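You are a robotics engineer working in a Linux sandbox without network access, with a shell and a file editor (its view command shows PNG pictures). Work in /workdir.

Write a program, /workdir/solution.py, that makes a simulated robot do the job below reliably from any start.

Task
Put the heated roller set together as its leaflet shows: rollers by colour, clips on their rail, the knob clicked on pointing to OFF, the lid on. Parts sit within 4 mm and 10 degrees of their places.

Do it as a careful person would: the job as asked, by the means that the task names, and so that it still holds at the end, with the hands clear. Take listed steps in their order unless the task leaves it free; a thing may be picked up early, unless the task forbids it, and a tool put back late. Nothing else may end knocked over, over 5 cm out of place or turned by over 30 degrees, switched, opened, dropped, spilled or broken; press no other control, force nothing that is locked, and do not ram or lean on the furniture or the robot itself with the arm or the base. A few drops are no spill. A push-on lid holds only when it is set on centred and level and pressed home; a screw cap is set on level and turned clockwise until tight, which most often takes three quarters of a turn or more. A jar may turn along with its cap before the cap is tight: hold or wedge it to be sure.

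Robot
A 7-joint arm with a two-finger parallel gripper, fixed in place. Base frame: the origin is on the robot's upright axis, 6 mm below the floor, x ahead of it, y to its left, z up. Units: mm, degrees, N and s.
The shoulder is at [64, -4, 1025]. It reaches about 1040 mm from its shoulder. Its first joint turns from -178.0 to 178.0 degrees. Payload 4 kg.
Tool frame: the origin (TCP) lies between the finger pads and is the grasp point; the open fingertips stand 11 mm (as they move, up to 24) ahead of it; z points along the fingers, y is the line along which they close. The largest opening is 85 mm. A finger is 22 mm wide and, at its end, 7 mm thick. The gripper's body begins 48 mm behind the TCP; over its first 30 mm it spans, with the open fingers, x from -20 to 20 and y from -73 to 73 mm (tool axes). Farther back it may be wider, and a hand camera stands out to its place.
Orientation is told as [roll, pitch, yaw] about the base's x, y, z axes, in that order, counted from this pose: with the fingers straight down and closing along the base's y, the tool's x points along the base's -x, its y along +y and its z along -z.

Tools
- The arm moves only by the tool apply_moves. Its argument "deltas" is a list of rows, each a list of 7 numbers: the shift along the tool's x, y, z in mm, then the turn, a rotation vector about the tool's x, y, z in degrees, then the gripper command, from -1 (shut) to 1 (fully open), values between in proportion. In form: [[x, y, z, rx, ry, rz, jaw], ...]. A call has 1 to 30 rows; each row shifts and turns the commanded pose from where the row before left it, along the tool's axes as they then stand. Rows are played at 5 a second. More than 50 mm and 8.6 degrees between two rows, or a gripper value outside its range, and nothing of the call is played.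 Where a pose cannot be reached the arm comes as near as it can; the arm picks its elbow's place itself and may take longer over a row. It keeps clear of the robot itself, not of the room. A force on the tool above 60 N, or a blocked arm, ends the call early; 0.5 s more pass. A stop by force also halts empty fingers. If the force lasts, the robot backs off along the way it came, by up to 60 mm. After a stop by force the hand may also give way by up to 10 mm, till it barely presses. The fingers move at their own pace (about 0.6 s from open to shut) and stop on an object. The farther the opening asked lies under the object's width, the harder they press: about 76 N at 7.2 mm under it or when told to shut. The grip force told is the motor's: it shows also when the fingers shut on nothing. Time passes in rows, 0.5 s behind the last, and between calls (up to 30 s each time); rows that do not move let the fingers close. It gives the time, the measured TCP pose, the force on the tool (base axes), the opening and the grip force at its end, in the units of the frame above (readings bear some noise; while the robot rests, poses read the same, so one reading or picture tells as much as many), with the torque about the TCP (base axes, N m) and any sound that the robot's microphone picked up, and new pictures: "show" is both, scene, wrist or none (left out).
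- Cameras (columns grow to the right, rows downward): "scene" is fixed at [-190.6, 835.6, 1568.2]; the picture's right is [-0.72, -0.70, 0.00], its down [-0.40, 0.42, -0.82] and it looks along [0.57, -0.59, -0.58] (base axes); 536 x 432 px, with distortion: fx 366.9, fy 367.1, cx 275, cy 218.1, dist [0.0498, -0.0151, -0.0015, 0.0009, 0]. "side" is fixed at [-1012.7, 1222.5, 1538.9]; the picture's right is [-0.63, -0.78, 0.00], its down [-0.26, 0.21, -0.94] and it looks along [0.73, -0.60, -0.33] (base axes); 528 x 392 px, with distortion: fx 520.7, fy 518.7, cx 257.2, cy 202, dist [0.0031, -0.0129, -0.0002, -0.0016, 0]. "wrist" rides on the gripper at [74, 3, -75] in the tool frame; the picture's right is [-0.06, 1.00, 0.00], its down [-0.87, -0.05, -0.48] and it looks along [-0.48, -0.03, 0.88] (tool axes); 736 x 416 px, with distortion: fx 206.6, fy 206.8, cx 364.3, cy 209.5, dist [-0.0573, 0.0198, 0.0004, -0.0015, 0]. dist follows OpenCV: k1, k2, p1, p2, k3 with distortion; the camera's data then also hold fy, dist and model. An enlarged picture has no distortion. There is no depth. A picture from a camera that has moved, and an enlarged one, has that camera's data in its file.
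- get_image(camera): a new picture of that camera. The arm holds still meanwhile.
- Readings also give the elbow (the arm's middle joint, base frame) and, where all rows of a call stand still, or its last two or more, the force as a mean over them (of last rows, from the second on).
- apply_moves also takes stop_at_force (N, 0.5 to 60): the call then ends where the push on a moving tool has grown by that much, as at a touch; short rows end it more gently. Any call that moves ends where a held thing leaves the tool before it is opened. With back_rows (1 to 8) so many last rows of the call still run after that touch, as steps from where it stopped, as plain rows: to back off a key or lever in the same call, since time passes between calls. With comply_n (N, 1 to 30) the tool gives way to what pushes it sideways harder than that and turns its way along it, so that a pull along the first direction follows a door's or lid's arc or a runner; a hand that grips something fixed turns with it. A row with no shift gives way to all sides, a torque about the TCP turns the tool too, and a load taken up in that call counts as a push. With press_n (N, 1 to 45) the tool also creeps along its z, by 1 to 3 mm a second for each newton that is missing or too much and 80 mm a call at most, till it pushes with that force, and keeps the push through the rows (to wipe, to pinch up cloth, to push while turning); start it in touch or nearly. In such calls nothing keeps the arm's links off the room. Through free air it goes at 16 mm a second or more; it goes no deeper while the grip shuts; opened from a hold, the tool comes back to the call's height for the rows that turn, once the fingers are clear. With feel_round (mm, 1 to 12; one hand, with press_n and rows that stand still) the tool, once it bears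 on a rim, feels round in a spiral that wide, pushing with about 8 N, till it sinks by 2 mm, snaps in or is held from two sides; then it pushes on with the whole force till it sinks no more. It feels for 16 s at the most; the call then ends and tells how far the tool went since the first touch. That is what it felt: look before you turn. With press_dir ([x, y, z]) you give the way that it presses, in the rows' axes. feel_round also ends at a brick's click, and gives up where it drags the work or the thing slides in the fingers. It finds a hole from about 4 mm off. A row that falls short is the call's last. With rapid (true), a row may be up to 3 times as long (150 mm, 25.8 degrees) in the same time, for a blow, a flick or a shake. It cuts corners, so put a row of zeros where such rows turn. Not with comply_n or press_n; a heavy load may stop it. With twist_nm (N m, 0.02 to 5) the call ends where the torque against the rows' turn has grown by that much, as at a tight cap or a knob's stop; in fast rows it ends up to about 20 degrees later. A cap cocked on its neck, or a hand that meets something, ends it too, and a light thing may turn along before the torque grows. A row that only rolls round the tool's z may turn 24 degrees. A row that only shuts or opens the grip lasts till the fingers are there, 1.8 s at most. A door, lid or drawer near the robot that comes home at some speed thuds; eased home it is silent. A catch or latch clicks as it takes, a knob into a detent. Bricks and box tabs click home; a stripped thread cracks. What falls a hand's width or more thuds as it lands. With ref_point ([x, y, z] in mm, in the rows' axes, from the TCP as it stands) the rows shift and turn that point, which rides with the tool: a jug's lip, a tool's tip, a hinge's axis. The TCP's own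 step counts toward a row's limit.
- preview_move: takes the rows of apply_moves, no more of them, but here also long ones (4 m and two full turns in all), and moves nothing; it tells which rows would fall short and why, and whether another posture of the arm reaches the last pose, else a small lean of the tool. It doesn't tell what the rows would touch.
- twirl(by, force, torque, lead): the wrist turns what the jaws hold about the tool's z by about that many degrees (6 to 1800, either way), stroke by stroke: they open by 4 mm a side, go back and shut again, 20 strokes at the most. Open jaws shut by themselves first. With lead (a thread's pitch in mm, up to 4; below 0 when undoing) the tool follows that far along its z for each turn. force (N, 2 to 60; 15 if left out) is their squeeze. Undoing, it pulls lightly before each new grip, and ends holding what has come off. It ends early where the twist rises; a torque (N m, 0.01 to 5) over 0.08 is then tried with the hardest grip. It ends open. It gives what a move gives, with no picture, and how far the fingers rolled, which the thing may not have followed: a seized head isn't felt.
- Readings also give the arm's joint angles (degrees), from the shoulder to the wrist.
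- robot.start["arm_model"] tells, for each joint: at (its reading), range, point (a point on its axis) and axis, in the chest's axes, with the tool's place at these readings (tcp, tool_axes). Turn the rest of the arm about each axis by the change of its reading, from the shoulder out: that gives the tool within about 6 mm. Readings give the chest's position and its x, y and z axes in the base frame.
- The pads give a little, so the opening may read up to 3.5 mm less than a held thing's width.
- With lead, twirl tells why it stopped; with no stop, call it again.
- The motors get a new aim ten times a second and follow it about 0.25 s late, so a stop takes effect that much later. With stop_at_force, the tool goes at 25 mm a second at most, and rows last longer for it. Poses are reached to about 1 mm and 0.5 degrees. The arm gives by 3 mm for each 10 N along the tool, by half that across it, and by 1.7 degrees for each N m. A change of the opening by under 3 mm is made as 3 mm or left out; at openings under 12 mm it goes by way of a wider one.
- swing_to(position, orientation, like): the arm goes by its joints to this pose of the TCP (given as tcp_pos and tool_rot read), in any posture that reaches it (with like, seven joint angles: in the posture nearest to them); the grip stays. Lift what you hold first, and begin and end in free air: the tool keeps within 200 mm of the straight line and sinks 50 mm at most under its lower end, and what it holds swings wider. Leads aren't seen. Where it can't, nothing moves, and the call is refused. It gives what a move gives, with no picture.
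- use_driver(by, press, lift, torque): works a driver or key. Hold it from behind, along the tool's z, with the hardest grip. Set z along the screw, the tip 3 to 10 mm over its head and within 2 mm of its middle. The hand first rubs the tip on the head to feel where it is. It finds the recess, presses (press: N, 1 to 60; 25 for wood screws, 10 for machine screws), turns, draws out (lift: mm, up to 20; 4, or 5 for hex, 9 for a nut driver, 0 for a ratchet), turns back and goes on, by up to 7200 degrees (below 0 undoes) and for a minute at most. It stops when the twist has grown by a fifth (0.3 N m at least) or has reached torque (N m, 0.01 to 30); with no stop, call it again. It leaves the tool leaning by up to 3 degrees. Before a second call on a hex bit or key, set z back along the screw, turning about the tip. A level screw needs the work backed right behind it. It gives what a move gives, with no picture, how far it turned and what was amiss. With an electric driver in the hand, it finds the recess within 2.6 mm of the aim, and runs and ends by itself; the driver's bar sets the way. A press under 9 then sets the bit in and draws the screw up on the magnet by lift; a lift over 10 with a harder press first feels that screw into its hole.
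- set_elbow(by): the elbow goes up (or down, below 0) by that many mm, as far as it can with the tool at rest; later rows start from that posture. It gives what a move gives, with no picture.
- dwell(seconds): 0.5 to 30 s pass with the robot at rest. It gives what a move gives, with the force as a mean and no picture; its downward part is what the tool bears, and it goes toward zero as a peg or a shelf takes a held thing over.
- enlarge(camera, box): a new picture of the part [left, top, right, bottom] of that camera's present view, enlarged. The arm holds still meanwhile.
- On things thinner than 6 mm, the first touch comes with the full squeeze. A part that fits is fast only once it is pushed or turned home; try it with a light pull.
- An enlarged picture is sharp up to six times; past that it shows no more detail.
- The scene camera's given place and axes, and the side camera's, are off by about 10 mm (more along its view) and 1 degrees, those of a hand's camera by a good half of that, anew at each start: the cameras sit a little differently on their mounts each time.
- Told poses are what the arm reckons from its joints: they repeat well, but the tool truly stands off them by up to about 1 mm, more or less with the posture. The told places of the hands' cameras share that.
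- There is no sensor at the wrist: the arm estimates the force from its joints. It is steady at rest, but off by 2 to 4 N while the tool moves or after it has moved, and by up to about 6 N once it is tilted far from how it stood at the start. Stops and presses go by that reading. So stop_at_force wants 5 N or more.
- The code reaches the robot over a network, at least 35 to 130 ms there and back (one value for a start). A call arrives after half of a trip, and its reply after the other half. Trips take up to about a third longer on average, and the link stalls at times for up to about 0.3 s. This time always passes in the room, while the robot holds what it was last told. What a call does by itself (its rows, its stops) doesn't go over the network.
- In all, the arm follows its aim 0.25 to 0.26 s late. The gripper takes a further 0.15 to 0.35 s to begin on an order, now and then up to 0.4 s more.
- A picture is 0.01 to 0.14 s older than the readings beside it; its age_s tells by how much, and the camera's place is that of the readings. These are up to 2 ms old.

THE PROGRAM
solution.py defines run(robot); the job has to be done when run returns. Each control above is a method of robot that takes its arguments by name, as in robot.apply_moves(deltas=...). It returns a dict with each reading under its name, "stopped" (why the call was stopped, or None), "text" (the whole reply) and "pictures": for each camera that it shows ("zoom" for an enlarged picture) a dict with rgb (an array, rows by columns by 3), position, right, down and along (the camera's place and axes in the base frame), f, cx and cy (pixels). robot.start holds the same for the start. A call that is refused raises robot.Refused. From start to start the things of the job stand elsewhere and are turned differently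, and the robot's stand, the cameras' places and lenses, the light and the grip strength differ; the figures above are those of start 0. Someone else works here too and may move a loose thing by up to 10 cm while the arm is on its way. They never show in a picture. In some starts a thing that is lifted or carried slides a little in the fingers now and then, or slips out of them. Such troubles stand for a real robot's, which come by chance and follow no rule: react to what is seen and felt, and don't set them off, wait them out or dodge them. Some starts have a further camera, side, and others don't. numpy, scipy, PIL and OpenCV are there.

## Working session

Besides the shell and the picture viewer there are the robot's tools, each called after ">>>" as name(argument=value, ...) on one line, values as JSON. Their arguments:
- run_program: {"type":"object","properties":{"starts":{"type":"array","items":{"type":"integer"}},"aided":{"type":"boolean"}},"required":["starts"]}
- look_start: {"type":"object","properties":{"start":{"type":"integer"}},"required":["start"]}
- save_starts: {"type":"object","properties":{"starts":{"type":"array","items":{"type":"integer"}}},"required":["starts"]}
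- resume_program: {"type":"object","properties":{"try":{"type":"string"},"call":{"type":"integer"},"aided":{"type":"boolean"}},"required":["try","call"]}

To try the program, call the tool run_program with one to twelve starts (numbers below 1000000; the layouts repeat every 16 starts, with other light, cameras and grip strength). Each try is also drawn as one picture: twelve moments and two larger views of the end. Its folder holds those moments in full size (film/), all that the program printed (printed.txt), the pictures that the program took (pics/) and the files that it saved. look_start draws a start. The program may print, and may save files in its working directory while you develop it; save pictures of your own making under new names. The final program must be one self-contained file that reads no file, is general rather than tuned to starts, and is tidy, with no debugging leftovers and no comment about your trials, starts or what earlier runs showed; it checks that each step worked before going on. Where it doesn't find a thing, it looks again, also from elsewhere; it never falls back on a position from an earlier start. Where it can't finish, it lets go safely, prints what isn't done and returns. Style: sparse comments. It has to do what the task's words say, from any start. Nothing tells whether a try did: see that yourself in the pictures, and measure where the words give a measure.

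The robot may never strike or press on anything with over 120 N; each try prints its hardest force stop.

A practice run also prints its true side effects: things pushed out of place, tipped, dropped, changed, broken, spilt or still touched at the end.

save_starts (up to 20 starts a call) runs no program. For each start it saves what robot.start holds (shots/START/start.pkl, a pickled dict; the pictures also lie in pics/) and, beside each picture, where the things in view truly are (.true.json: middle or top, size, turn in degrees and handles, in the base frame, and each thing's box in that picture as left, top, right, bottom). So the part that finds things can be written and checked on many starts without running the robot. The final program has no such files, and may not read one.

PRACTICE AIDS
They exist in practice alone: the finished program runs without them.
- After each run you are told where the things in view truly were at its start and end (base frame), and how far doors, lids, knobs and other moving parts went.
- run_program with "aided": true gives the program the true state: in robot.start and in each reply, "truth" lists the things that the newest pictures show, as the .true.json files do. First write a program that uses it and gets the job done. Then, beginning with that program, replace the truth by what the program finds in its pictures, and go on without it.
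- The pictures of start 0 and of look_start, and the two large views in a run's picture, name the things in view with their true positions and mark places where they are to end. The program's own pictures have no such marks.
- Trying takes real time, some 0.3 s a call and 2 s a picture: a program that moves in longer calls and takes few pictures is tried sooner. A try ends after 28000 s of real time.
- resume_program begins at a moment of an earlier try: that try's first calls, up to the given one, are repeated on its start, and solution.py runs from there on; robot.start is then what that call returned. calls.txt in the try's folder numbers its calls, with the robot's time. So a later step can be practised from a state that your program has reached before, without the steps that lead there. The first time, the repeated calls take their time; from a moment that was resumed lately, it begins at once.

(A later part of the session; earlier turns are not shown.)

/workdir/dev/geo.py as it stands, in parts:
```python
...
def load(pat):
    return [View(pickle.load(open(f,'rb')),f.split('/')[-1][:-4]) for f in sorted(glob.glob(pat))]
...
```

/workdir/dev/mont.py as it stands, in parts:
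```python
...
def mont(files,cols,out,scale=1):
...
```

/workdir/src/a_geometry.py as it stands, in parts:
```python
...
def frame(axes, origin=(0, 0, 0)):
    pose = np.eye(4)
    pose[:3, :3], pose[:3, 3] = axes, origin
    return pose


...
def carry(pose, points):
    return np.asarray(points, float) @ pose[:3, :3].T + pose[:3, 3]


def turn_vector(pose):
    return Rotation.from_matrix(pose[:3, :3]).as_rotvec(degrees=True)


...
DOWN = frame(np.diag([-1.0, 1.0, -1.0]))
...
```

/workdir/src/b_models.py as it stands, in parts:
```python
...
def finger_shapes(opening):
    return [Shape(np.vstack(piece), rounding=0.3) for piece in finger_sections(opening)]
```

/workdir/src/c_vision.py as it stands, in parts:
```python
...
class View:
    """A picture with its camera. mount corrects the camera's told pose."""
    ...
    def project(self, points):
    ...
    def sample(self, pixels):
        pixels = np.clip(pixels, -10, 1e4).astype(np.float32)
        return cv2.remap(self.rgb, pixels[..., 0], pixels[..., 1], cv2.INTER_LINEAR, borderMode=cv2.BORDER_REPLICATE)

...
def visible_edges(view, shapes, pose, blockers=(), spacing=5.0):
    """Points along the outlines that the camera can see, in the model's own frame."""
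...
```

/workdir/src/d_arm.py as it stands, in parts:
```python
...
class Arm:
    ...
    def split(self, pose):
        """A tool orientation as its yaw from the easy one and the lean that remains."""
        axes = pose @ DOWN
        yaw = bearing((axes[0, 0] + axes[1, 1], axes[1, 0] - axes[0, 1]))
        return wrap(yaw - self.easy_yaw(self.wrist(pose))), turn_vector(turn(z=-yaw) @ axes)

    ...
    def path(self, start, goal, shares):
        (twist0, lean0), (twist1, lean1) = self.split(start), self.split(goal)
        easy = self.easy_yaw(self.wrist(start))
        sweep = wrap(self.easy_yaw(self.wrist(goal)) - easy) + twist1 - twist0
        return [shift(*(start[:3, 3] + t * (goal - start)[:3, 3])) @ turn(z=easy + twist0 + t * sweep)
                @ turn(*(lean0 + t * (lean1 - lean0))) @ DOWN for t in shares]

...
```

```bash
cd /workdir && cat src/c_vision.py src/d_arm.py
```

```text
# ---------------------------------------------------------------- vision

Fit = namedtuple('Fit', 'pose support')
Edges = namedtuple('Edges', 'points normals tangents cues')

# How far a fit may stray from its guess: three shifts (mm) and three turns (degrees).
FREE = (30, 30, 30, 10, 10, 10)
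STANDING = (10, 10, 0.05, 0.02, 0.02, 20)


class View:
    """A picture with its camera. mount corrects the camera's told pose."""

    def __init__(self, picture, mount=np.eye(4), blockers=()):
        self.rgb = np.asarray(picture['rgb'], np.float32)
        self.size = np.array(self.rgb.shape[1::-1])
        self.focal = np.array([picture['f'], picture.get('fy', picture['f'])], float)
        self.centre = np.array([picture['cx'], picture['cy']], float)
        self.distortion = picture.get('dist')
        axes = np.array([picture['right'], picture['down'], picture['along']], float).T
        self.told = frame(Rotation.from_matrix(axes).as_matrix(), picture['position'])
        self.pose = self.told @ mount
        self.eye = self.pose[:3, 3]
        self.blockers = list(blockers)

    def depth(self, points):
        return (np.asarray(points) - self.eye) @ self.pose[:3, 2]

    def project(self, points):
        local = (np.asarray(points) - self.eye) @ self.pose[:3, :3]
        flat = local[..., :2] / np.maximum(local[..., 2:], 1.0)
        if self.distortion is not None:
            k1, k2, p1, p2, k3 = self.distortion
            r2 = np.minimum((flat ** 2).sum(-1, keepdims=True), 9.0)
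            skew = np.array([p2, p1])
            flat = flat * (1 + r2 * (k1 + r2 * (k2 + r2 * k3)) + 2 * (flat @ skew)[..., None]) + r2 * skew
        return flat * self.focal + self.centre

    def inside(self, pixels, margin=5):
        return ((pixels >= margin) & (pixels < self.size - 1 - margin)).all(-1)

    def sample(self, pixels):
        pixels = np.clip(pixels, -10, 1e4).astype(np.float32)
        return cv2.remap(self.rgb, pixels[..., 0], pixels[..., 1], cv2.INTER_LINEAR, borderMode=cv2.BORDER_REPLICATE)

    def plan(self, middle, span, step):
        """The picture redrawn on the level plane through middle: places, log colours, and which are in view."""
        places = grid(span, step) + middle
        places = places.reshape(round(len(places) ** 0.5), -1, 3)
        pixels = self.project(places)
        return places, np.log(self.sample(pixels) + 10), self.inside(pixels, 0)

    def colour_share(self, logs, hue):
        """From 0 to 1: how clearly log colours have this hue, against the picture's own grey."""
        def chroma(values):
            return (values[..., 0] - values[..., 1]) + 1j * (values[..., 2] - values[..., 1])
        small = self.rgb[::4, ::4]
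        seen, grey = chroma(np.log(small[small.mean(-1) >= 0.6 * small.mean()] + 10)), 0
        for width in (0.2, 0.15, 0.1, 0.1):
            grey = np.average(seen, weights=np.exp(-abs((seen - grey) / width) ** 2) + 1e-12)
        colour = chroma(logs) - grey * min(1, 0.15 / (abs(grey) + 1e-9))
        off = abs(wrap(np.angle(colour, deg=True) - hue))
        return np.clip((abs(colour) - 0.15) / 0.2, 0, 1) * np.clip((24 - off) / 12, 0, 1)


def visible_edges(view, shapes, pose, blockers=(), spacing=5.0):
    """Points along the outlines that the camera can see, in the model's own frame."""
    eye = carry(inv(pose), view.eye)
    pieces, owners = [np.zeros((0, 12))], [np.zeros(0)]
    for index, shape in enumerate(shapes):
        local = carry(inv(view.pose) @ pose, shape.points)
        if shape.cue is None or local[:, 2].min() < 15:
            continue
        flat = (local[:, :2] / local[:, 2:] * view.focal).astype(np.float32)
        first = cv2.convexHull(flat, returnPoints=False)[:, 0]
        second = np.roll(first, -1)
        lengths = norm(flat[second] - flat[first], axis=1)
        ends = np.r_[0, np.cumsum(lengths)]
        stations = np.arange(spacing / 2, min(ends[-1], 8000), spacing)
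        side = np.searchsorted(ends, stations) - 1
        a, b = shape.points[first[side]], shape.points[second[side]]
        normals = unit(np.cross(a - eye, b - eye))
        normals *= np.sign(((a - shape.middle) * normals).sum(1, keepdims=True))
        points = a + (b - a) * ((stations - ends[side]) / lengths[side])[:, None] + shape.rounding * normals
        piece = np.hstack([points, normals, unit(b - a), np.tile(shape.cue, (len(a), 1))])
        pieces.append(piece[view.inside(view.project(carry(pose, points)))])
        owners.append(np.full(len(pieces[-1]), index))
    table, owners = np.vstack(pieces), np.tile(np.concatenate(owners), 2)
    probes = np.vstack([table[:, :3] + 0.5 * table[:, 3:6], table[:, :3] - 0.5 * table[:, 3:6]])
    hidden = np.zeros(len(probes), bool)
    for index, shape in enumerate(shapes):
        if shape.opaque:
            hidden |= shape.hides(eye, probes) & (owners != index)
    for others, other_pose in [*view.blockers, *blockers]:
        change = inv(other_pose) @ pose
        other_eye, other_probes = carry(change, eye), carry(change, probes)
        for shape in others:
            if shape.opaque:
                hidden |= shape.hides(other_eye, other_probes)
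    return Edges(*np.hsplit(table[~hidden.reshape(2, -1).any(0)], 4))


def edge_pixels(view, edges, pose):
    """Where edges lie in the picture, and their outward directions there."""
    pixels = view.project(carry(pose, edges.points))
    along = unit(view.project(carry(pose, edges.points + 0.1 * edges.tangents)) - pixels)
    outward = view.project(carry(pose, edges.points + 0.1 * edges.normals)) - pixels
    return pixels, unit(outward - along * (outward * along).sum(1, keepdims=True))


def match_edges(view, edges, pose, reach):
    """For each model edge the best picture edge within reach pixels: its place, direction, and whether there is one."""
    pixels, outward = edge_pixels(view, edges, pose)
    steps = np.arange(-reach - 3, reach + 3.1, 0.5)
    lines = pixels[:, None] + steps[:, None] * outward[:, None]
    along = (outward[:, ::-1] * (1, -1))[:, None]
    profiles = np.mean([view.sample(lines + offset * along) for offset in (-2, -1, 0, 1, 2)], 0)
    slope = 2 * ndimage.gaussian_filter1d(profiles, 1.6, axis=1, order=1)
    relative = slope / (ndimage.gaussian_filter1d(profiles, 3, axis=1) + 12)
    contrast = np.where(edges.cues.any(1)[:, None], -(relative * edges.cues[:, None]).sum(2), norm(relative, axis=2) / 2)
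    strength = norm(slope, axis=2)
    peaks = (strength >= np.roll(strength, 1, 1)) & (strength > np.roll(strength, -1, 1)) & (abs(steps) <= reach)
    merit = np.sqrt(np.where(peaks & (contrast > 0.015), contrast, 0)) * np.exp(-0.7 * (steps / reach) ** 2)
    each, best = np.arange(len(pixels)), merit.argmax(1).clip(1, len(steps) - 2)
    before, peak, after = (strength[each, best + k] for k in (-1, 0, 1))
    offsets = steps[best] + np.clip(0.25 * (before - after) / np.minimum(before - 2 * peak + after, -1e-6), -0.5, 0.5)
    return pixels + offsets[:, None] * outward, outward, merit[each, best] > 0


def refine(view, shapes, guess, freedom=STANDING, blockers=(), reaches=(7, 4, 2.5), axes=np.eye(3)):
    """Fits a model's pose. Its support is the share of its visible edges that the picture bears out."""
    pivot = frame(axes, carry(guess, np.mean([s.middle for s in shapes], 0)))
    local = inv(pivot) @ guess
    prior, change, support = np.diag(1 / np.square(freedom, dtype=float)), np.zeros(6), 0.0

    def moved(by):
        return pivot @ shift(*by[:3]) @ turn(*by[3:]) @ local

    for reach in reaches:
        edges = visible_edges(view, shapes, moved(change), blockers, 4.0)
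        if len(edges.points) < 12:
            return Fit(guess, 0.0)
        targets, outward, found = match_edges(view, edges, moved(change), reach)

        def misses(by):
            return ((view.project(carry(moved(by), edges.points)) - targets) * outward).sum(1)

        slopes = np.stack([misses(change + nudge) - misses(change) for nudge in 0.01 * np.eye(6)], 1) / 0.01
        for tolerance in np.geomspace(reach / 2, max(reach / 6, 0.5), 5):
            miss = misses(change)
            weighted = slopes.T * (0.25 * found / (1 + (miss / tolerance) ** 2) ** 2)
            change = change - np.linalg.solve(weighted @ slopes + prior, weighted @ miss + prior @ change)
        support = float(np.mean(found & (abs(misses(change)) < 1.2)))
    return Fit(moved(change), support)


def search(view, shapes, poses, offsets, step, blockers=(), keep=3):
    """Tries each pose at each offset (step mm apart) against the picture's gradients; gives the best few."""
    blur = max(1.0, 0.5 * step * view.focal[0] / max(view.depth(poses[0][:3, 3]), 50))
    logs = cv2.GaussianBlur(np.log(view.rgb + 10), (0, 0), blur)
    gradient = np.stack([cv2.Sobel(logs, -1, 1, 0), cv2.Sobel(logs, -1, 0, 1)], 2) * (blur / 8)
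    results = []
    for pose in poses:
        edges = visible_edges(view, shapes, pose, blockers, max(4.0, 1.5 * blur))
        if len(edges.points) < 12:
            continue
        edges = Edges(*(column[::1 + len(column) // 300] for column in edges))
        outward = edge_pixels(view, edges, pose)[1]
        pixels = view.project(carry(pose, edges.points) + offsets[:, None])
        inside = view.inside(pixels, 0)
        pixels = np.rint(pixels * inside[..., None]).astype(int)
        signed = edges.cues.any(1)
        cues = np.where(signed[:, None], edges.cues, LIGHT).astype(np.float32)
        slope = np.einsum('opdc,pc->opd', gradient[pixels[..., 1], pixels[..., 0]], cues)
        across = -(slope * outward).sum(2)
        agreement = np.where(signed, across, 2 * abs(across) - norm(slope, axis=2)) / (norm(slope, axis=2) + 0.03)
        scores = (agreement * inside).mean(1)
        results.append(Fit(shift(*offsets[scores.argmax()]) @ pose, float(scores.max())))
    return sorted(results, key=lambda fit: -fit.support)[:keep]


def best_fit(fits):
    return max(fits, key=lambda fit: fit.support, default=Fit(np.eye(4), 0.0))


def summits(image, apart, count):
    rows, columns = np.nonzero((image == ndimage.maximum_filter(image, apart)) & (image > 0))
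    order = np.argsort(-image[rows, columns])[:count]
    return rows[order], columns[order]


def find_rings(view, shapes, middle, span):
    """The pose that an empty heater of nominal size would need to show this pattern of rings."""
    places, logs, inside = view.plan(middle, span, 1.0)
    spots = np.array([[complex(x, row.y) for x in POST_X] for row in ROWS])
    radii = norm(grid(32, 1), axis=1).reshape(65, 65)
    guesses = []
    for zoom in np.geomspace(0.6, 1.35, 11):
        answers = []
        for row in ROWS:
            off = radii - zoom * (row.radius - 0.3)
            narrow, wide = np.exp(-(off / 2) ** 2), np.exp(-(off / 5) ** 2)
            answer = cv2.filter2D(logs @ np.float32(row.cue), -1, narrow / narrow.sum() - wide / wide.sum())
            answers.append(answer * inside)
        rows, columns = summits(answers[1], 15, 14)
        peaks = columns + 1j * rows
        answers = np.sqrt(ndimage.maximum_filter(np.array(answers), (1, 3, 3)).clip(0))
        for a in peaks:
            for b in peaks:
                for i, j in ((0, 1), (1, 2), (2, 3), (0, 2), (1, 3), (0, 3)):
                    factor = (b - a) / (POST_X[j] - POST_X[i])
                    if abs(abs(factor) / zoom - 1) < 0.06:
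                        seen = a + factor * (spots - POST_X[i])
                        r, c = (np.rint(v).astype(int).clip(0, len(places) - 1) for v in (seen.imag, seen.real))
                        guesses.append((answers[np.arange(3)[:, None], r, c].mean(), a - factor * POST_X[i], factor))
    fits = []
    for _, origin, factor in sorted(guesses, key=lambda guess: -guess[0])[:3]:
        place = places[0, 0] + (origin.real, origin.imag, 0)
        guess = shift(*(view.eye + (place - view.eye) / abs(factor))) @ turn(z=np.angle(factor, deg=True))
        fits.append(refine(view, shapes, guess, FREE, reaches=(6, 4, 3, 2.5)))
    return best_fit(fits)


def calibrate(sightings):
    """Camera mount, heater pose and size of the set from views with their nominal heater poses; also each view's misfit."""
    marks = np.vstack([rectangle(0, DECK_Y, 0, 100, 75), rectangle(0, 0, POST_Z / 2, 50, 40)])

    def unpack(x):
        return shift(*x[:3]) @ turn(*x[3:6]), shift(*x[6:9]) @ turn(z=x[9]), x[10]

    def misses(x):
        mount, heater, size = unpack(x)
        return np.array([(carry(inv(view.told @ mount) @ heater, size * marks)
                          - size * carry(inv(view.pose) @ pose, marks)) * (1, 1, 0.4) for view, pose in sightings])

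    def residuals(x):
        return np.r_[misses(x).ravel() / 0.5, x[:6] / (4, 4, 9, 0.6, 0.6, 0.6), (x[10] - 0.93) / 0.1]

    first = sightings[0][1]
    x = least_squares(residuals, np.r_[np.zeros(6), first[:3, 3], bearing(first[:, 0]), 1.0], x_scale='jac').x
    return (*unpack(x), norm(misses(x), axis=2).mean(1))


def coloured_patch(view, height):
    """Roughly where purple and pink lie close together, or None."""
    places, logs, inside = view.plan(np.array([0, 0, height]), 1000, 4.0)
    purple, pink = (ndimage.gaussian_filter(view.colour_share(logs, row.hue) * inside, 12) for row in ROWS[:2])
    both = np.sqrt(purple * pink)
    return places[np.unravel_index(both.argmax(), both.shape)] if both.max() > 0.01 else None


# ---------------------------------------------------------------- the arm

class Arm:
    """Moves to absolute tool poses and takes hand camera pictures."""

    def __init__(self, robot):
        self.robot, self.reading = robot, robot.start
        self.aim, self.opening = self.tool, 85.0
        self.mount = np.eye(4)
        self.lens = robot.start['pictures']['wrist']
        self.told_camera = inv(self.tool) @ View(self.lens).told
        model = robot.start['arm_model']
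        joints = np.array(model['point']) + robot.start['chest position']
        self.shoulder = np.r_[joints[0, :2], joints[1, 2]]
        self.links = norm(joints[3] - joints[1]), norm(joints[5] - joints[3])
        self.hand = norm(np.subtract(model['tcp'], model['point'][5]))

    @property
    def tool(self):
        axes = Rotation.from_euler('xyz', self.reading['tool_rot'], degrees=True).as_matrix()
        return frame(axes, self.reading['tcp_pos']) @ DOWN

    @property
    def width(self):
        return self.reading['grip_width']

    def easy_yaw(self, place):
        """The yaw that puts the last joint in the middle of its range."""
        return bearing(place[:2] - self.shoulder[:2]) - 180

    def wrist(self, pose):
        return pose[:3, 3] - self.hand * pose[:3, 2]

    def split(self, pose):
        """A tool orientation as its yaw from the easy one and the lean that remains."""
        axes = pose @ DOWN
        yaw = bearing((axes[0, 0] + axes[1, 1], axes[1, 0] - axes[0, 1]))
        return wrap(yaw - self.easy_yaw(self.wrist(pose))), turn_vector(turn(z=-yaw) @ axes)

    def slack(self, pose):
        """How far a pose keeps within the arm's reach (mm) and the wrist's ranges (degrees): the least of these."""
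        span = self.wrist(pose) - self.shoulder
        upper, lower = self.links
        bend = np.arccos(np.clip((lower ** 2 + span @ span - upper ** 2) / (2 * lower * norm(span)), -1, 1))
        slope = np.arctan2(span[2], norm(span[:2])) - bend
        forearm = np.r_[unit(span[:2]) * np.cos(slope), np.sin(slope)]
        flexion = np.degrees(np.arccos(np.clip(forearm @ pose[:3, 2], -1, 1)))
        return min(upper + lower - 12 - norm(span), 108 - flexion, 135 - abs(self.split(pose)[0]))

    def path(self, start, goal, shares):
        (twist0, lean0), (twist1, lean1) = self.split(start), self.split(goal)
        easy = self.easy_yaw(self.wrist(start))
        sweep = wrap(self.easy_yaw(self.wrist(goal)) - easy) + twist1 - twist0
        return [shift(*(start[:3, 3] + t * (goal - start)[:3, 3])) @ turn(z=easy + twist0 + t * sweep)
                @ turn(*(lean0 + t * (lean1 - lean0))) @ DOWN for t in shares]

    def play(self, steps, **options):
        jaw = float(np.clip(self.opening / 42.5 - 1, -1, 1))
        rows = [[*map(float, step[:3, 3]), *map(float, turn_vector(step)), jaw] for step in steps]
        self.reading = self.robot.apply_moves(deltas=rows, show='none', **options)

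    def move(self, goal, pace=45.0, touch=None, rest=0):
        """Goes to the goal at up to pace mm a row; False if a push of touch newtons stopped it first."""
        probe = self.path(self.aim, goal, (0, 0.05))
        angle = 20 * norm(turn_vector(inv(probe[0]) @ probe[1]))
        travel = (goal - self.aim)[:3, 3]
        count = max(norm(travel) / pace, angle / 8)
        if touch:
            strides = np.ones(int(count) + 1)
        else:
            strides = np.r_[0.4, np.ones(int(count + 0.2)), 0.4]
        poses = [self.aim, *self.path(self.aim, goal, np.cumsum(strides) / strides.sum()), *[goal] * rest]
        for first in range(0, len(poses) - 1, 30):
            leg = poses[first:first + 31]
            self.play([inv(a) @ b for a, b in zip(leg, leg[1:])], **({'stop_at_force': touch} if touch else {}))
            self.aim = leg[-1]
            stopped = self.reading['stopped']
            if 'out of reach' in self.reading['text']:
                self.aim = self.tool
                raise Trouble('a pose was out of reach')
            if stopped:
                way = unit(travel)
                self.aim = shift(*way * (way @ (self.tool - goal)[:3, 3])) @ goal if angle < 0.5 else self.tool
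                if touch and 'as was asked' in stopped:
                    return False
                raise Trouble(stopped)
        if not touch and rest:
            error = inv(self.aim) @ self.tool
            self.aim = self.aim @ shift(*0.3 * error[:3, 3]) @ turn(*0.3 * turn_vector(error))
        return True

    def grip(self, opening):
        self.opening = opening
        self.play([np.eye(4)] * 4)

    def rise(self, height, pace=30.0):
        if height > self.aim[2, 3] + 1:
            self.move(shift(z=height - self.aim[2, 3]) @ self.aim, pace)

    def unfold(self, toward, height):
        """Takes up the elbow-up posture, facing a place."""
        yaw = self.easy_yaw(toward)
        like = [wrap(yaw + 180), 20, 0, 90, 0, 70, 0]
        for radius, lift in ((430, 0), (480, 60), (380, 120), (520, 160)):
            place = np.r_[self.shoulder[:2] + radius * unit(toward[:2] - self.shoulder[:2]), height + lift]
            try:
                self.reading = self.robot.swing_to(position=place.tolist(), orientation=[0, 0, wrap(yaw)], like=like)
            except self.robot.Refused:
                continue
            self.aim = self.tool if self.reading['stopped'] else hand_pose(place, yaw)
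            return
        raise Trouble('the arm could not take up its working posture')

    def viewpoint(self, target, distance, twist=0.0, lean=15.0):
        """A tool pose within reach from which the camera looks at the target."""
        sight = carry(self.told_camera @ self.mount, (0, 0, distance))
        for attempt in range(12):
            pose = hand_pose(target, self.easy_yaw(target) + twist * 0.92 ** attempt, lean + 4 * attempt) @ shift(*-sight)
            if self.slack(pose) > 5:
                break
        return pose

    def look(self, points):
        """An enlarged picture that takes in these points."""
        camera = self.tool @ self.told_camera
        wide = View(dict(self.lens, position=camera[:3, 3], right=camera[:3, 0], down=camera[:3, 1],
                         along=camera[:3, 2]), self.mount)
        pixels = wide.project(points).clip(0, wide.size)
        half = np.maximum(np.ptp(pixels, axis=0), wide.size[1] / 6) / 2
        middle = np.clip((pixels.min(0) + pixels.max(0)) / 2, half, wide.size - half)
        box = [int(round(v)) for v in (*(middle - half), *(middle + half))]
        reply = self.robot.enlarge(camera='wrist', box=box)
        self.reading = {**self.reading, **reply}
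        return View(reply['pictures']['zoom'], self.mount, [(finger_shapes(self.width), self.tool)])
```

```bash
cd /workdir && cat dev/survey.py dev/tail.py dev/mont.py; for d in runs/006_start*; do echo $d; grep CAL $d/notes.txt; done; ls runs/006_start1 runs/006_start1/pics
```

```text
def run(robot):
    arm = Arm(robot)
    level = arm.tool[2, 3] - 270
    spots = [coloured_patch(View(p), level) for c, p in robot.start['pictures'].items()]
    note('spots', *spots)
    spot = [s for s in (spots[1], spots[0]) if s is not None][0]
    arm.rise(level + 350)
    arm.unfold(spot, level + 350)
    note('swing', inv(arm.aim) @ arm.tool, arm.reading['joint angles'])
    shapes = heater_shapes()
    arm.move(arm.viewpoint(spot, 430, 0, 20), rest=2)
    view = arm.look(circle(*spot, 330))
    note(list(arm.reading))
    fit = find_rings(view, shapes, spot, 480)
    note('first', *fit)
    sightings = [(view, fit.pose)]
    for distance, twist, lean in ((340, 0, 22), (290, 85, -5), (290, -85, -5), (240, -20, 30), (260, 20, 0)):
        arm.mount, heater, size, misfit = calibrate(sightings)
        note('cal', arm.mount, heater, size * 252, misfit)
        goal = arm.viewpoint(heater[:3, 3], distance, twist, lean)
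        arm.move(goal, rest=2)
        note('err', inv(goal) @ arm.tool, arm.reading['joint angles'])
        view = arm.look(carry(heater, size * cuboid(0, -20, 115, 105, 0, 20)))
        fit = find_rings(view, shapes, heater[:3, 3], 200)
        note('fit', *fit)
        sightings.append((view, fit.pose))
    arm.mount, heater, size, misfit = calibrate(sightings[1:])
    note('CAL', arm.mount, heater @ shift(y=-27 * size), size * 252, misfit)
    import pickle
    pickle.dump((arm.mount, heater, size), open('cal.pkl', 'wb'))
    tray = carry(heater, size * np.array([290, -45, -10]))
    for twist, lean in ((0, 20), (70, 0)):
        arm.move(arm.viewpoint(tray, 330 * size, twist, lean), rest=2)
        arm.look(circle(*tray, 190 * size))
    lid = carry(heater, size * np.array([-300, 0, 20]))
    arm.move(arm.viewpoint(heater[:3, 3], 340, 0, 35), rest=2)
    arm.look(circle(*heater[:3, 3], 700 * size))
    for twist, lean, d in ((0, 22, 330), (-60, 10, 270)):
        arm.move(arm.viewpoint(lid, d, twist, lean), rest=2)
        arm.look(circle(*lid, 170 * size))


_run = run


def run(robot):
    import pickle, time
    log = []

    def slim(r):
        r = dict(r)
        r['pictures'] = {c: {k: v for k, v in p.items() if k != 'rgb'} for c, p in (r.get('pictures') or {}).items()}
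        return r

    class Tap:
        start, Refused = robot.start, robot.Refused

        def __getattr__(self, name):
            def call(**kw):
                try:
                    r = getattr(robot, name)(**kw)
                except robot.Refused as e:
                    log.append((name, kw, str(e)))
                    note('REFUSED', name, e)
                    raise
                log.append((name, kw, slim(r)))
                N[0] += 1
                extra = [l for l in r['text'].split('\n') if not l.startswith(('clock', 'tcp_pos', 'tool_rot', 'wrist_f', 'torque', 'grip_', 'joint', 'elbow', 'chest', 'mean force'))]
                if extra and name != 'enlarge':
                    note('  !', name, r.get('tcp_pos'), r.get('wrist_force'), r.get('grip_width'), [e[:170] for e in extra])
                return r
            return call
    t0 = time.time()
    try:
        _run(Tap())
    finally:
        note('real', round(time.time() - t0), 'cpu', round(time.process_time()))
        pickle.dump((slim(robot.start), log), open('log.pkl', 'wb'))


N = [0]


def note(*a):
    def f(v):
        if isinstance(v, np.ndarray) and v.shape == (4, 4):
            return f'<{v[0, 3]:.1f} {v[1, 3]:.1f} {v[2, 3]:.1f} | ' + ' '.join(f'{x:.1f}' for x in turn_vector(v)) + '>'
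        if isinstance(v, np.ndarray):
            return str(v.round(2).tolist())
        return f'{v:.2f}' if isinstance(v, (float, np.floating)) else str(v)
    with open('notes.txt', 'a') as h:
        h.write(f'[{N[0]}] ' + ' '.join(f(v) for v in a) + '\n')
import cv2,numpy as np,sys
def mont(files,cols,out,scale=1):
    ims=[cv2.imread(f) if isinstance(f,str) else f for f in files]
    ims=[cv2.resize(i,None,fx=scale,fy=scale,interpolation=cv2.INTER_AREA if scale<1 else cv2.INTER_CUBIC) for i in ims]
    h=max(i.shape[0] for i in ims);w=max(i.shape[1] for i in ims)
    rows=(len(ims)+cols-1)//cols
    M=np.zeros((rows*h,cols*w,3),np.uint8)
    for k,i in enumerate(ims):
        M[k//cols*h:k//cols*h+i.shape[0],k%cols*w:k%cols*w+i.shape[1]]=i
    cv2.imwrite(out,M)
if __name__=='__main__':
    mont(sys.argv[4:],int(sys.argv[2]),sys.argv[1],float(sys.argv[3]))
runs/006_start1
[14] CAL <2.3 -2.4 -6.5 | -0.5 -0.1 0.5> <306.2 454.6 720.6 | 0.0 0.0 -47.8> 230.27 [0.12, 0.11, 0.24, 0.23, 0.22]
runs/006_start12
[14] CAL <-1.5 7.6 -9.3 | 0.1 0.6 0.2> <214.9 638.3 690.7 | 0.0 0.0 -18.6> 222.54 [0.15, 0.18, 0.21, 0.11, 0.06]
runs/006_start13
[14] CAL <0.2 5.4 -4.5 | 0.0 -0.3 0.2> <121.7 528.9 715.8 | 0.0 0.0 -30.3> 232.70 [0.2, 0.19, 0.28, 0.2, 0.26]
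runs/006_start15
[14] CAL <2.7 2.1 -6.3 | 0.0 0.7 -0.2> <439.7 507.2 736.1 | 0.0 0.0 -63.5> 239.44 [0.16, 0.24, 0.27, 0.25, 0.24]
runs/006_start2
[14] CAL <0.3 -1.8 -2.7 | -0.1 -0.2 -0.2> <279.1 438.4 697.0 | 0.0 0.0 -56.0> 223.30 [0.1, 0.18, 0.1, 0.14, 0.24]
runs/006_start4
[14] CAL <0.6 -0.3 2.1 | 0.3 -0.1 0.3> <398.9 584.2 769.2 | 0.0 0.0 -36.7> 248.33 [0.09, 0.14, 0.17, 0.26, 0.15]
runs/006_start6
[14] CAL <2.1 -3.2 -11.9 | -0.3 0.3 0.3> <277.1 555.1 782.5 | 0.0 0.0 -36.4> 252.43 [0.18, 0.21, 0.18, 0.22, 0.14]
runs/006_start8
[14] CAL <1.6 3.4 0.5 | 0.8 0.5 -0.3> <144.1 606.4 759.0 | 0.0 0.0 -42.1> 245.06 [0.09, 0.1, 0.11, 0.09, 0.13]
runs/006_start1:
cal.pkl
calls.txt
film
film.png
log.pkl
notes.txt
pics
printed.txt
solution.py

runs/006_start1/pics:
000_scene.json
000_scene.png
000_side.json
000_side.png
000_wrist.json
000_wrist.png
005_zoom.json
005_zoom.png
008_zoom.json
008_zoom.png
010_zoom.json
010_zoom.png
013_zoom.json
013_zoom.png
015_zoom.json
015_zoom.png
018_zoom.json
018_zoom.png
020_zoom.json
020_zoom.png
023_zoom.json
023_zoom.png
025_zoom.json
025_zoom.png
028_zoom.json
028_zoom.png
030_zoom.json
030_zoom.png
```

```bash
cd /workdir && cat runs/006_start4/notes.txt | cut -c1-220; python3 - <<'E'
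import json
for n in (1,12,13,15,2,4,6,8):
    t=json.load(open(f'shots/{n}/pics/000_scene.true.json'))
    if n==1: print(json.dumps(t)[:900])
    things=t['things'] if isinstance(t,dict) and 'things' in t else t
    for x in things:
        if 'heat' in json.dumps(x)[:80]: print(n,{k:v for k,v in x.items() if k!='box'})
E
python3 dev/mont.py /tmp/m.png 2 0.9 runs/006_start4/pics/0{05,15,20,23,25,28,30,18}_zoom.png
```

```text
[0] spots [600.0, 340.0, 779.2] [604.0, 448.0, 779.2] [628.0, 348.0, 779.2]
[2] swing <0.4 0.1 -0.1 | 0.1 -0.0 -0.2> [38.9, 16.1, -0.5, 72.1, 0.0, 91.8, 0.4]
[4] ['stopped', 'text', 'clock', 'tcp_pos', 'tool_rot', 'wrist_force', 'mean force', 'torque', 'grip_width', 'grip_force', 'joint angles', 'elbow', "joints allow a turn about the tool's z of", 'chest position', 'chest ax
[4] first <410.2 606.9 765.7 | -0.2 -0.2 -36.3> 0.95
[4] cal <0.0 0.0 -0.0 | 0.1 -0.2 -0.0> <425.7 599.5 797.3 | 0.0 0.0 -36.3> 234.27 [0.03]
[5] err <0.2 -0.5 0.3 | -0.1 -0.2 -0.1> [56.9, 37.8, -4.9, 58.9, 4.2, 61.7, -2.8]
[6] fit <412.6 604.5 766.0 | -0.2 0.1 -36.3> 0.97
[6] cal <0.6 -1.7 -0.6 | 0.2 0.0 -0.2> <416.0 606.0 771.8 | 0.0 0.0 -36.2> 248.40 [0.16, 0.08]
[7] err <-0.6 -0.1 -0.3 | -0.2 -0.1 -0.1> [52.3, 60.1, -19.6, 26.5, 7.7, 89.0, 59.3]
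[8] fit <415.1 606.5 767.7 | 0.1 -0.1 -36.2> 0.98
[8] cal <-0.5 -0.3 2.0 | 0.2 0.0 -0.3> <414.4 605.4 770.1 | 0.0 0.0 -36.1> 247.96 [0.17, 0.11, 0.06]
[9] err <0.0 0.1 -0.1 | -0.1 0.2 0.0> [68.6, 56.3, 11.2, 33.4, 3.9, 83.0, -59.6]
[10] fit <413.9 605.7 765.0 | 0.1 0.0 -36.1> 0.95
[10] cal <-0.3 -0.6 3.8 | 0.2 0.0 -0.2> <414.8 605.4 768.0 | 0.0 0.0 -36.1> 248.06 [0.18, 0.08, 0.1, 0.11]
[11] err <0.8 -0.1 -0.2 | 0.0 -0.2 0.1> [72.2, 38.7, 7.6, 86.4, 17.5, 29.6, -41.1]
[12] fit <415.0 606.2 763.8 | -0.1 -0.0 -36.1> 0.95
[12] cal <0.2 -0.0 2.5 | 0.3 -0.0 -0.2> <414.8 605.5 769.1 | 0.0 0.0 -36.1> 248.14 [0.22, 0.15, 0.13, 0.22, 0.32]
[13] err <0.2 -0.3 0.3 | 0.2 0.1 0.1> [55.1, 59.2, -16.3, 33.1, 12.0, 80.9, 12.7]
[14] fit <414.7 604.3 765.4 | 0.1 0.1 -36.2> 0.97
[14] CAL <0.6 -0.3 2.1 | 0.3 -0.1 0.3> <398.9 584.2 769.2 | 0.0 0.0 -36.7> 248.33 [0.09, 0.14, 0.17, 0.26, 0.15]
[24] real 49 cpu 6
{"time_s": 0.0, "things": [{"name": "roller heater", "centre": [306.0, 455.0, 721.0], "size": [230.0, 214.0, 85.0], "yaw": -48.0, "tilt": 0, "foot_top_z": [678.0, 763.0], "box": [112, 305, 206, 378]}, {"name": "large hair roller", "centre": [575.0, 325.0, 709.0], "size": [33.0, 33.0, 55.0], "yaw": -116.0, "tilt": 0, "foot_top_z": [682.0, 737.0], "box": [155, 274, 167, 292]}, {"name": "large hair roller", "centre": [536.0, 161.0, 709.0], "size": [33.0, 33.0, 55.0], "yaw": -94.0, "tilt": 0, "foot_top_z": [682.0, 737.0], "box": [202, 263, 212, 281]}, {"name": "large hair roller", "centre": [534.0, 224.0, 709.0], "size": [33.0, 33.0, 55.0], "yaw": 96.0, "tilt": 0, "foot_top_z": [682.0, 737.0], "box": [187, 270, 198, 287]}, {"name": "large hair roller", "centre": [546.0, 387.0, 709.0], "size": [33.0, 33.0, 55.0], "yaw": 94.0, "tilt": 0, "foot_top_z": [682.0, 737.0], "box": [142, 284, 154, 302
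1 {'name': 'roller heater', 'centre': [306.0, 455.0, 721.0], 'size': [230.0, 214.0, 85.0], 'yaw': -48.0, 'tilt': 0, 'foot_top_z': [678.0, 763.0]}
12 {'name': 'roller heater', 'centre': [214.0, 638.0, 692.0], 'size': [222.0, 206.0, 82.0], 'yaw': -18.0, 'tilt': 0, 'foot_top_z': [651.0, 733.0]}
13 {'name': 'roller heater', 'centre': [121.0, 529.0, 716.0], 'size': [232.0, 216.0, 86.0], 'yaw': -30.0, 'tilt': 0, 'foot_top_z': [673.0, 759.0]}
15 {'name': 'roller heater', 'centre': [441.0, 507.0, 737.0], 'size': [239.0, 222.0, 88.0], 'yaw': -64.0, 'tilt': 0, 'foot_top_z': [693.0, 782.0]}
2 {'name': 'roller heater', 'centre': [279.0, 438.0, 698.0], 'size': [223.0, 207.0, 82.0], 'yaw': -56.0, 'tilt': 0, 'foot_top_z': [656.0, 739.0]}
4 {'name': 'roller heater', 'centre': [399.0, 584.0, 769.0], 'size': [248.0, 230.0, 92.0], 'yaw': -36.0, 'tilt': 0, 'foot_top_z': [723.0, 815.0]}
6 {'name': 'roller heater', 'centre': [278.0, 555.0, 783.0], 'size': [252.0, 234.0, 93.0], 'yaw': -37.0, 'tilt': 0, 'foot_top_z': [737.0, 830.0]}
8 {'name': 'roller heater', 'centre': [144.0, 606.0, 759.0], 'size': [245.0, 227.0, 90.0], 'yaw': -42.0, 'tilt': 0, 'foot_top_z': [714.0, 805.0]}
```

View /tmp/m.png

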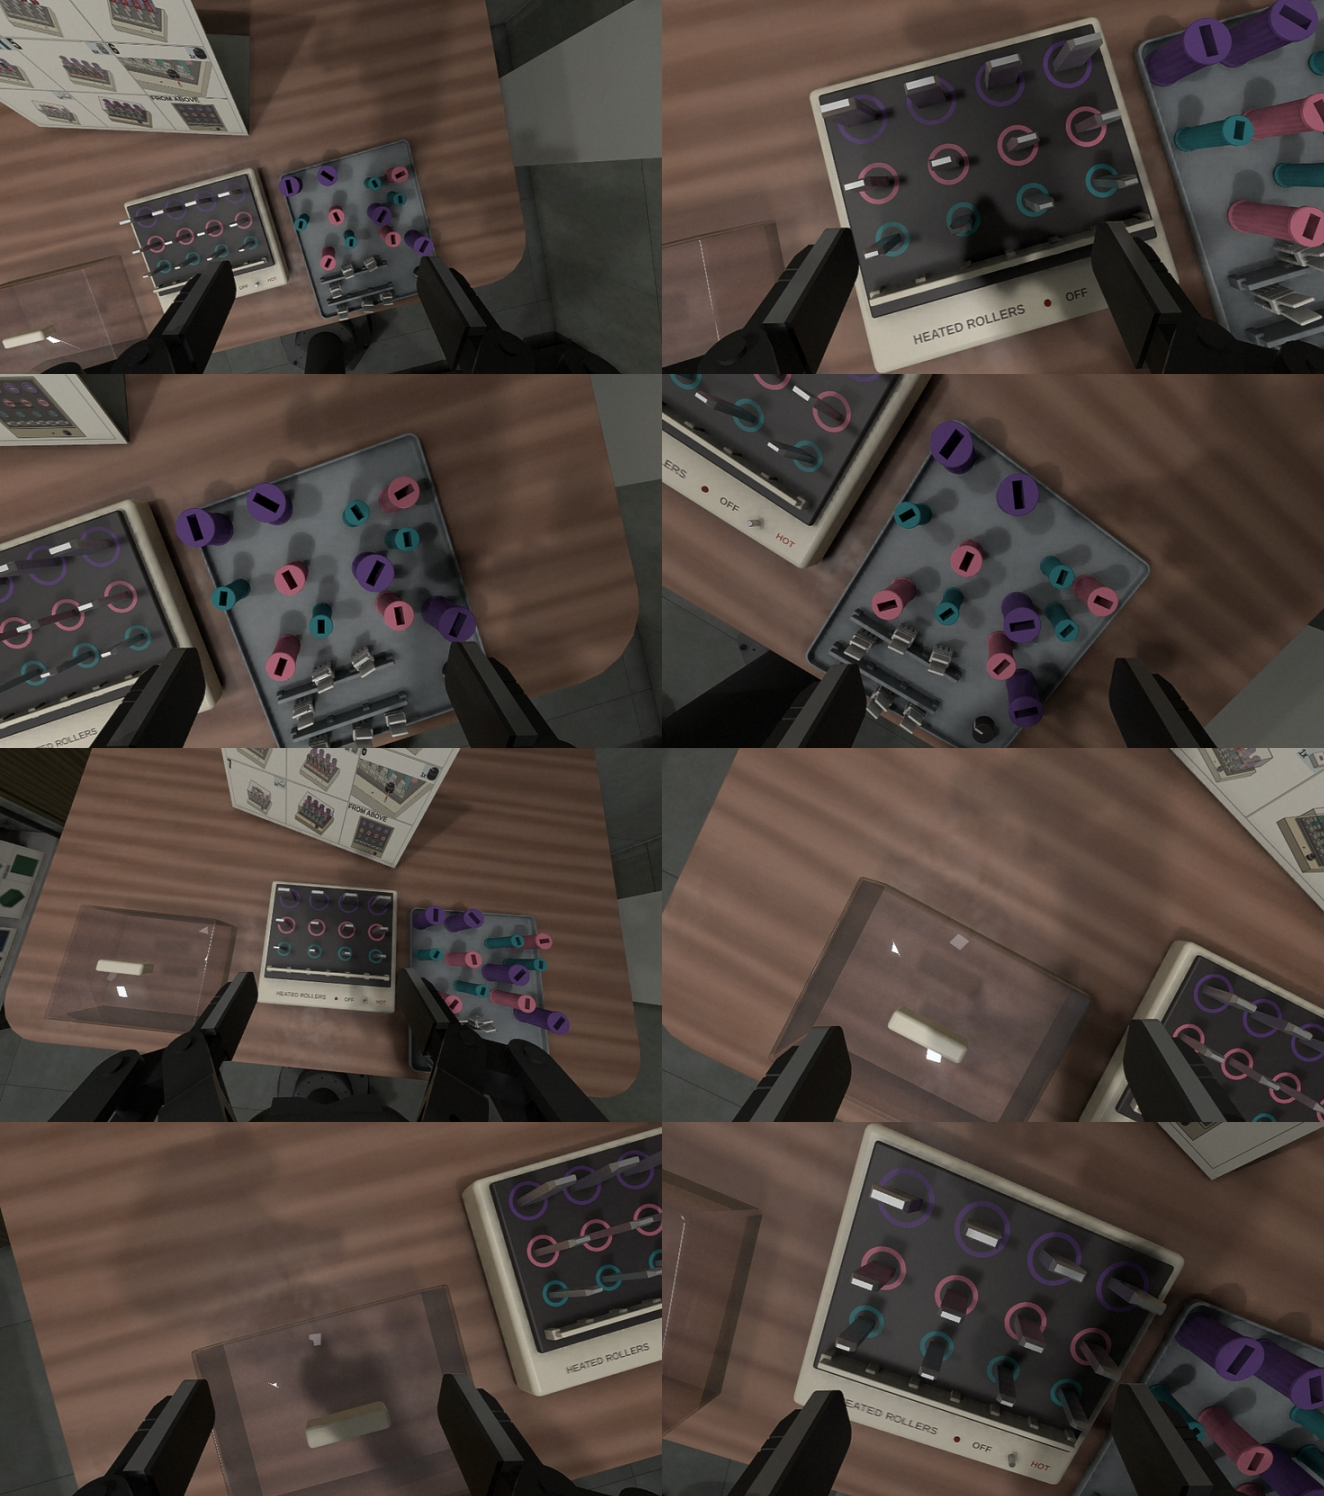

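```bash
cd /workdir && python3 dev/mont.py /tmp/m.png 2 0.95 runs/006_start{1,2,6,8,12,13,15}/pics/023_zoom.png runs/006_start2/pics/025_zoom.png
```

```text
(no output)
```

View /tmp/m.png

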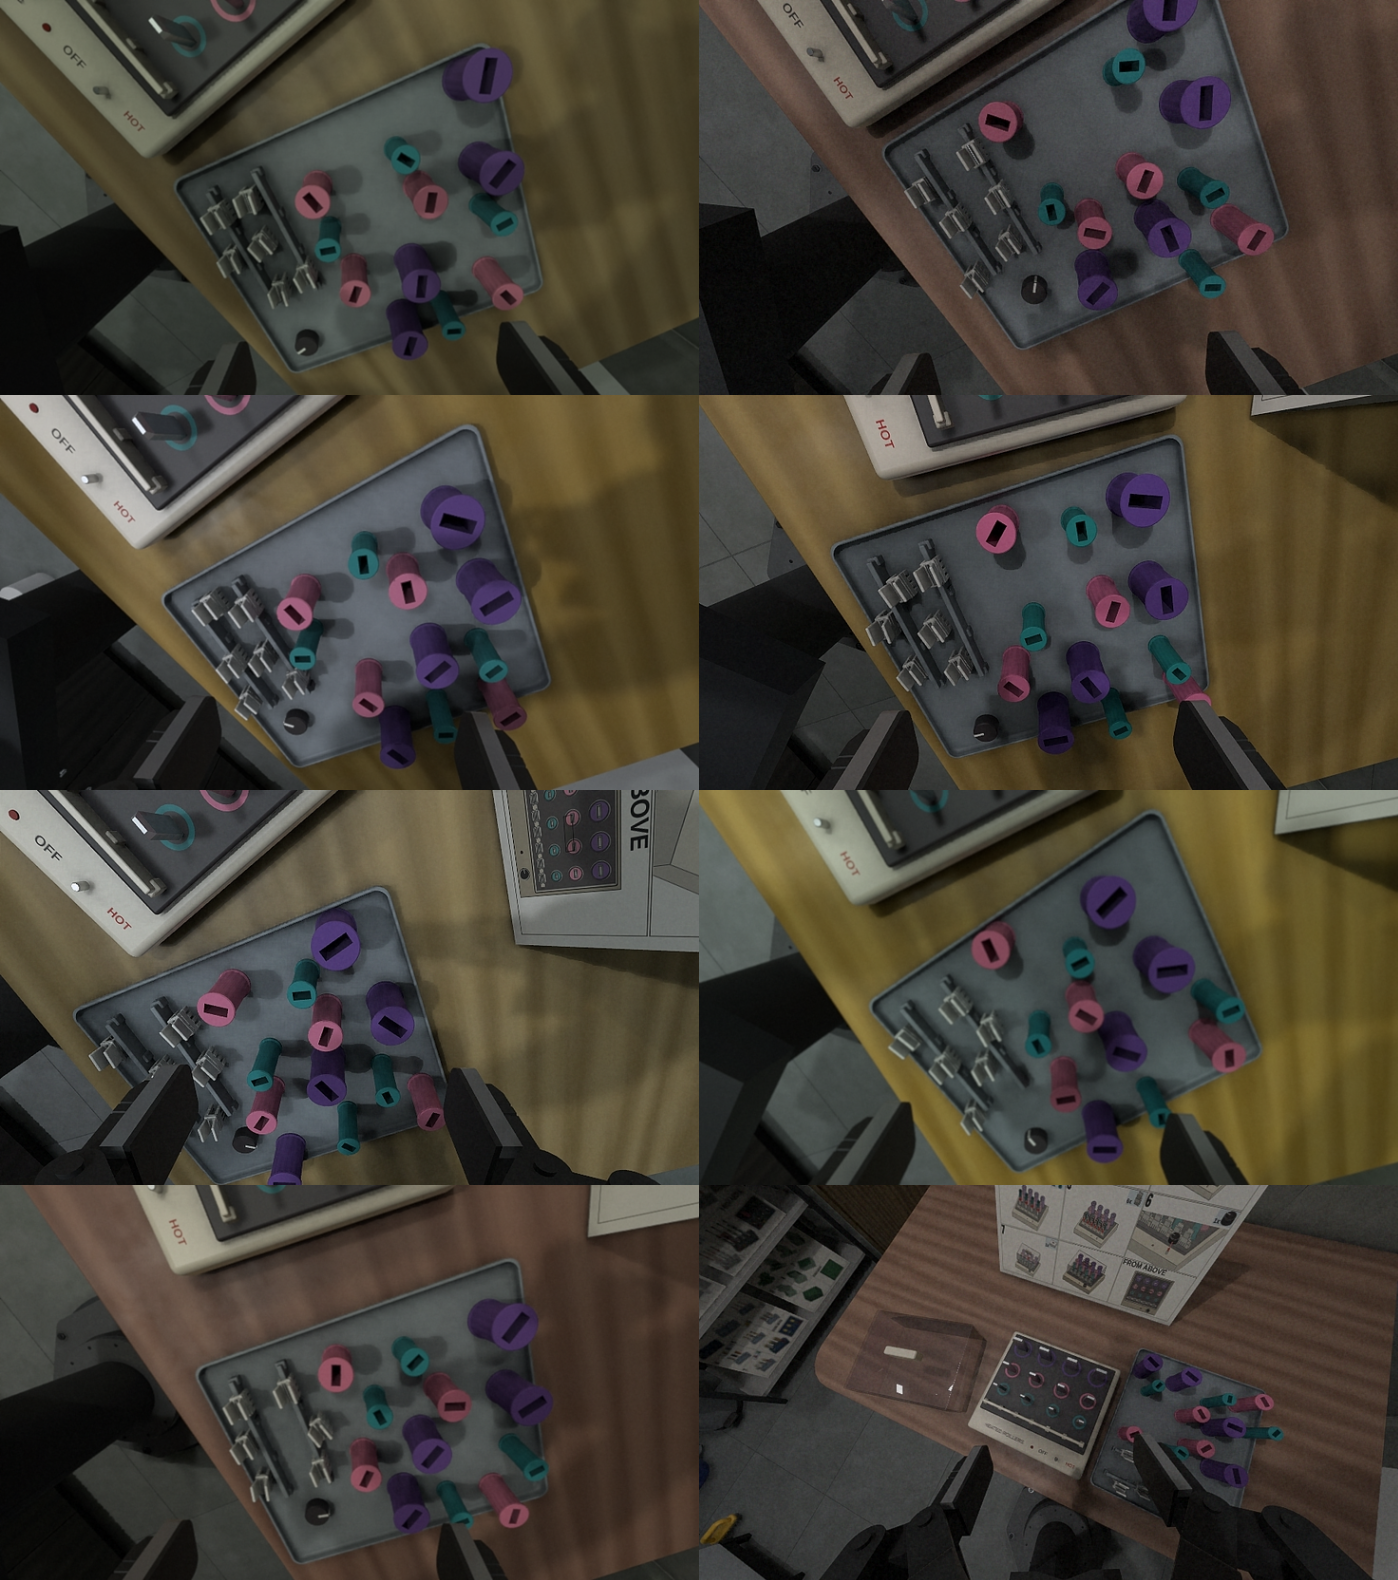

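```bash
cd /workdir && cat > dev/lib.py <<'E'
import glob,json,pickle,sys,os,time
src=''.join(open(f).read() for f in sorted(glob.glob('/workdir/src/*.py')))
exec(compile(src,'all','exec'))
sys.path.insert(0,'/workdir/dev')
from mont import mont
def pic(path):
    d=json.load(open(path.replace('.png','.json')))
    d['rgb']=cv2.imread(path)[...,::-1]
    return d
def tool_of(r):
    return frame(Rotation.from_euler('xyz', r['tool_rot'], degrees=True).as_matrix(), r['tcp_pos']) @ DOWN
def views(run,mount=None):
    cal=pickle.load(open(f'{run}/cal.pkl','rb'))
    start,log=pickle.load(open(f'{run}/log.pkl','rb'))
    en=[r for n,k,r in log if n=='enlarge' and isinstance(r,dict)]
    fs=sorted(glob.glob(f'{run}/pics/*_zoom.png'),key=lambda f:int(os.path.basename(f).split('_')[0]))
    out=[]
    for f,r in zip(fs[-len(en):],en):
        v=View(pic(f),cal[0],[(finger_shapes(r['grip_width']),tool_of(r))]); v.tool=tool_of(r); v.file=f; v.reading=r
        out.append(v)
    return cal,out
def fmt(v):
    return f'<{v[0, 3]:.1f} {v[1, 3]:.1f} {v[2, 3]:.1f} | ' + ' '.join(f'{x:.1f}' for x in turn_vector(v)) + '>'
def canvas(view,k=2,gain=None):
    im=view.rgb[...,::-1]
    gain=gain or 110/im.mean()
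    return cv2.resize((im*gain).clip(0,255).astype(np.uint8),None,fx=k,fy=k,interpolation=cv2.INTER_CUBIC)
def draw(im,view,shapes,pose,col=(0,255,0),k=2,blockers=(),label=None):
    e=visible_edges(view,shapes,pose,blockers,3)
    for p in view.project(carry(pose,e.points)):
        q=((p+0.5)*k-0.5).round().astype(int)
        if 0<=q[1]<im.shape[0] and 0<=q[0]<im.shape[1]: im[q[1],q[0]]=col
    if label:
        q=(view.project(pose[:3,3])*k).astype(int)
        cv2.putText(im,label,tuple(map(int,q)),0,0.45,(0,255,255),1)
def truth(n):
    return json.load(open(f'/workdir/shots/{n%16}/pics/000_scene.true.json'))['things']
E
cat > /tmp/t.py <<'E'
exec(open('/workdir/dev/lib.py').read())
ims=[]
for n in (1,2,4,6,8,12,13,15):
    (mount,heater,s),V=views(f'runs/006_start{n}')
    v=V[7]
    xs,ys=np.meshgrid(np.arange(130,460,0.8),np.arange(150,-220,-0.8))
    P=carry(heater,s*np.stack([xs,ys,np.full_like(xs,-33)],-1))
    im=v.sample(v.project(P))[...,::-1]; im=(im*100/im.mean()).clip(0,255).astype(np.uint8).copy()
    for x in range(150,460,50):
        for y in range(-200,151,50): cv2.drawMarker(im,(int((x-130)/.8),int((150-y)/.8)),(0,255,255),0,5)
    ims.append(im)
mont(ims,4,'/tmp/m.png')
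E
python3 /tmp/t.py
```

```text
Traceback (most recent call last):
  File "/tmp/t.py", line 4, in <module>
    (mount,heater,s),V=views(f'runs/006_start{n}')
                       ~~~~~^^^^^^^^^^^^^^^^^^^^^^
  File "<string>", line 19, in views
KeyError: 'grip_width'
```

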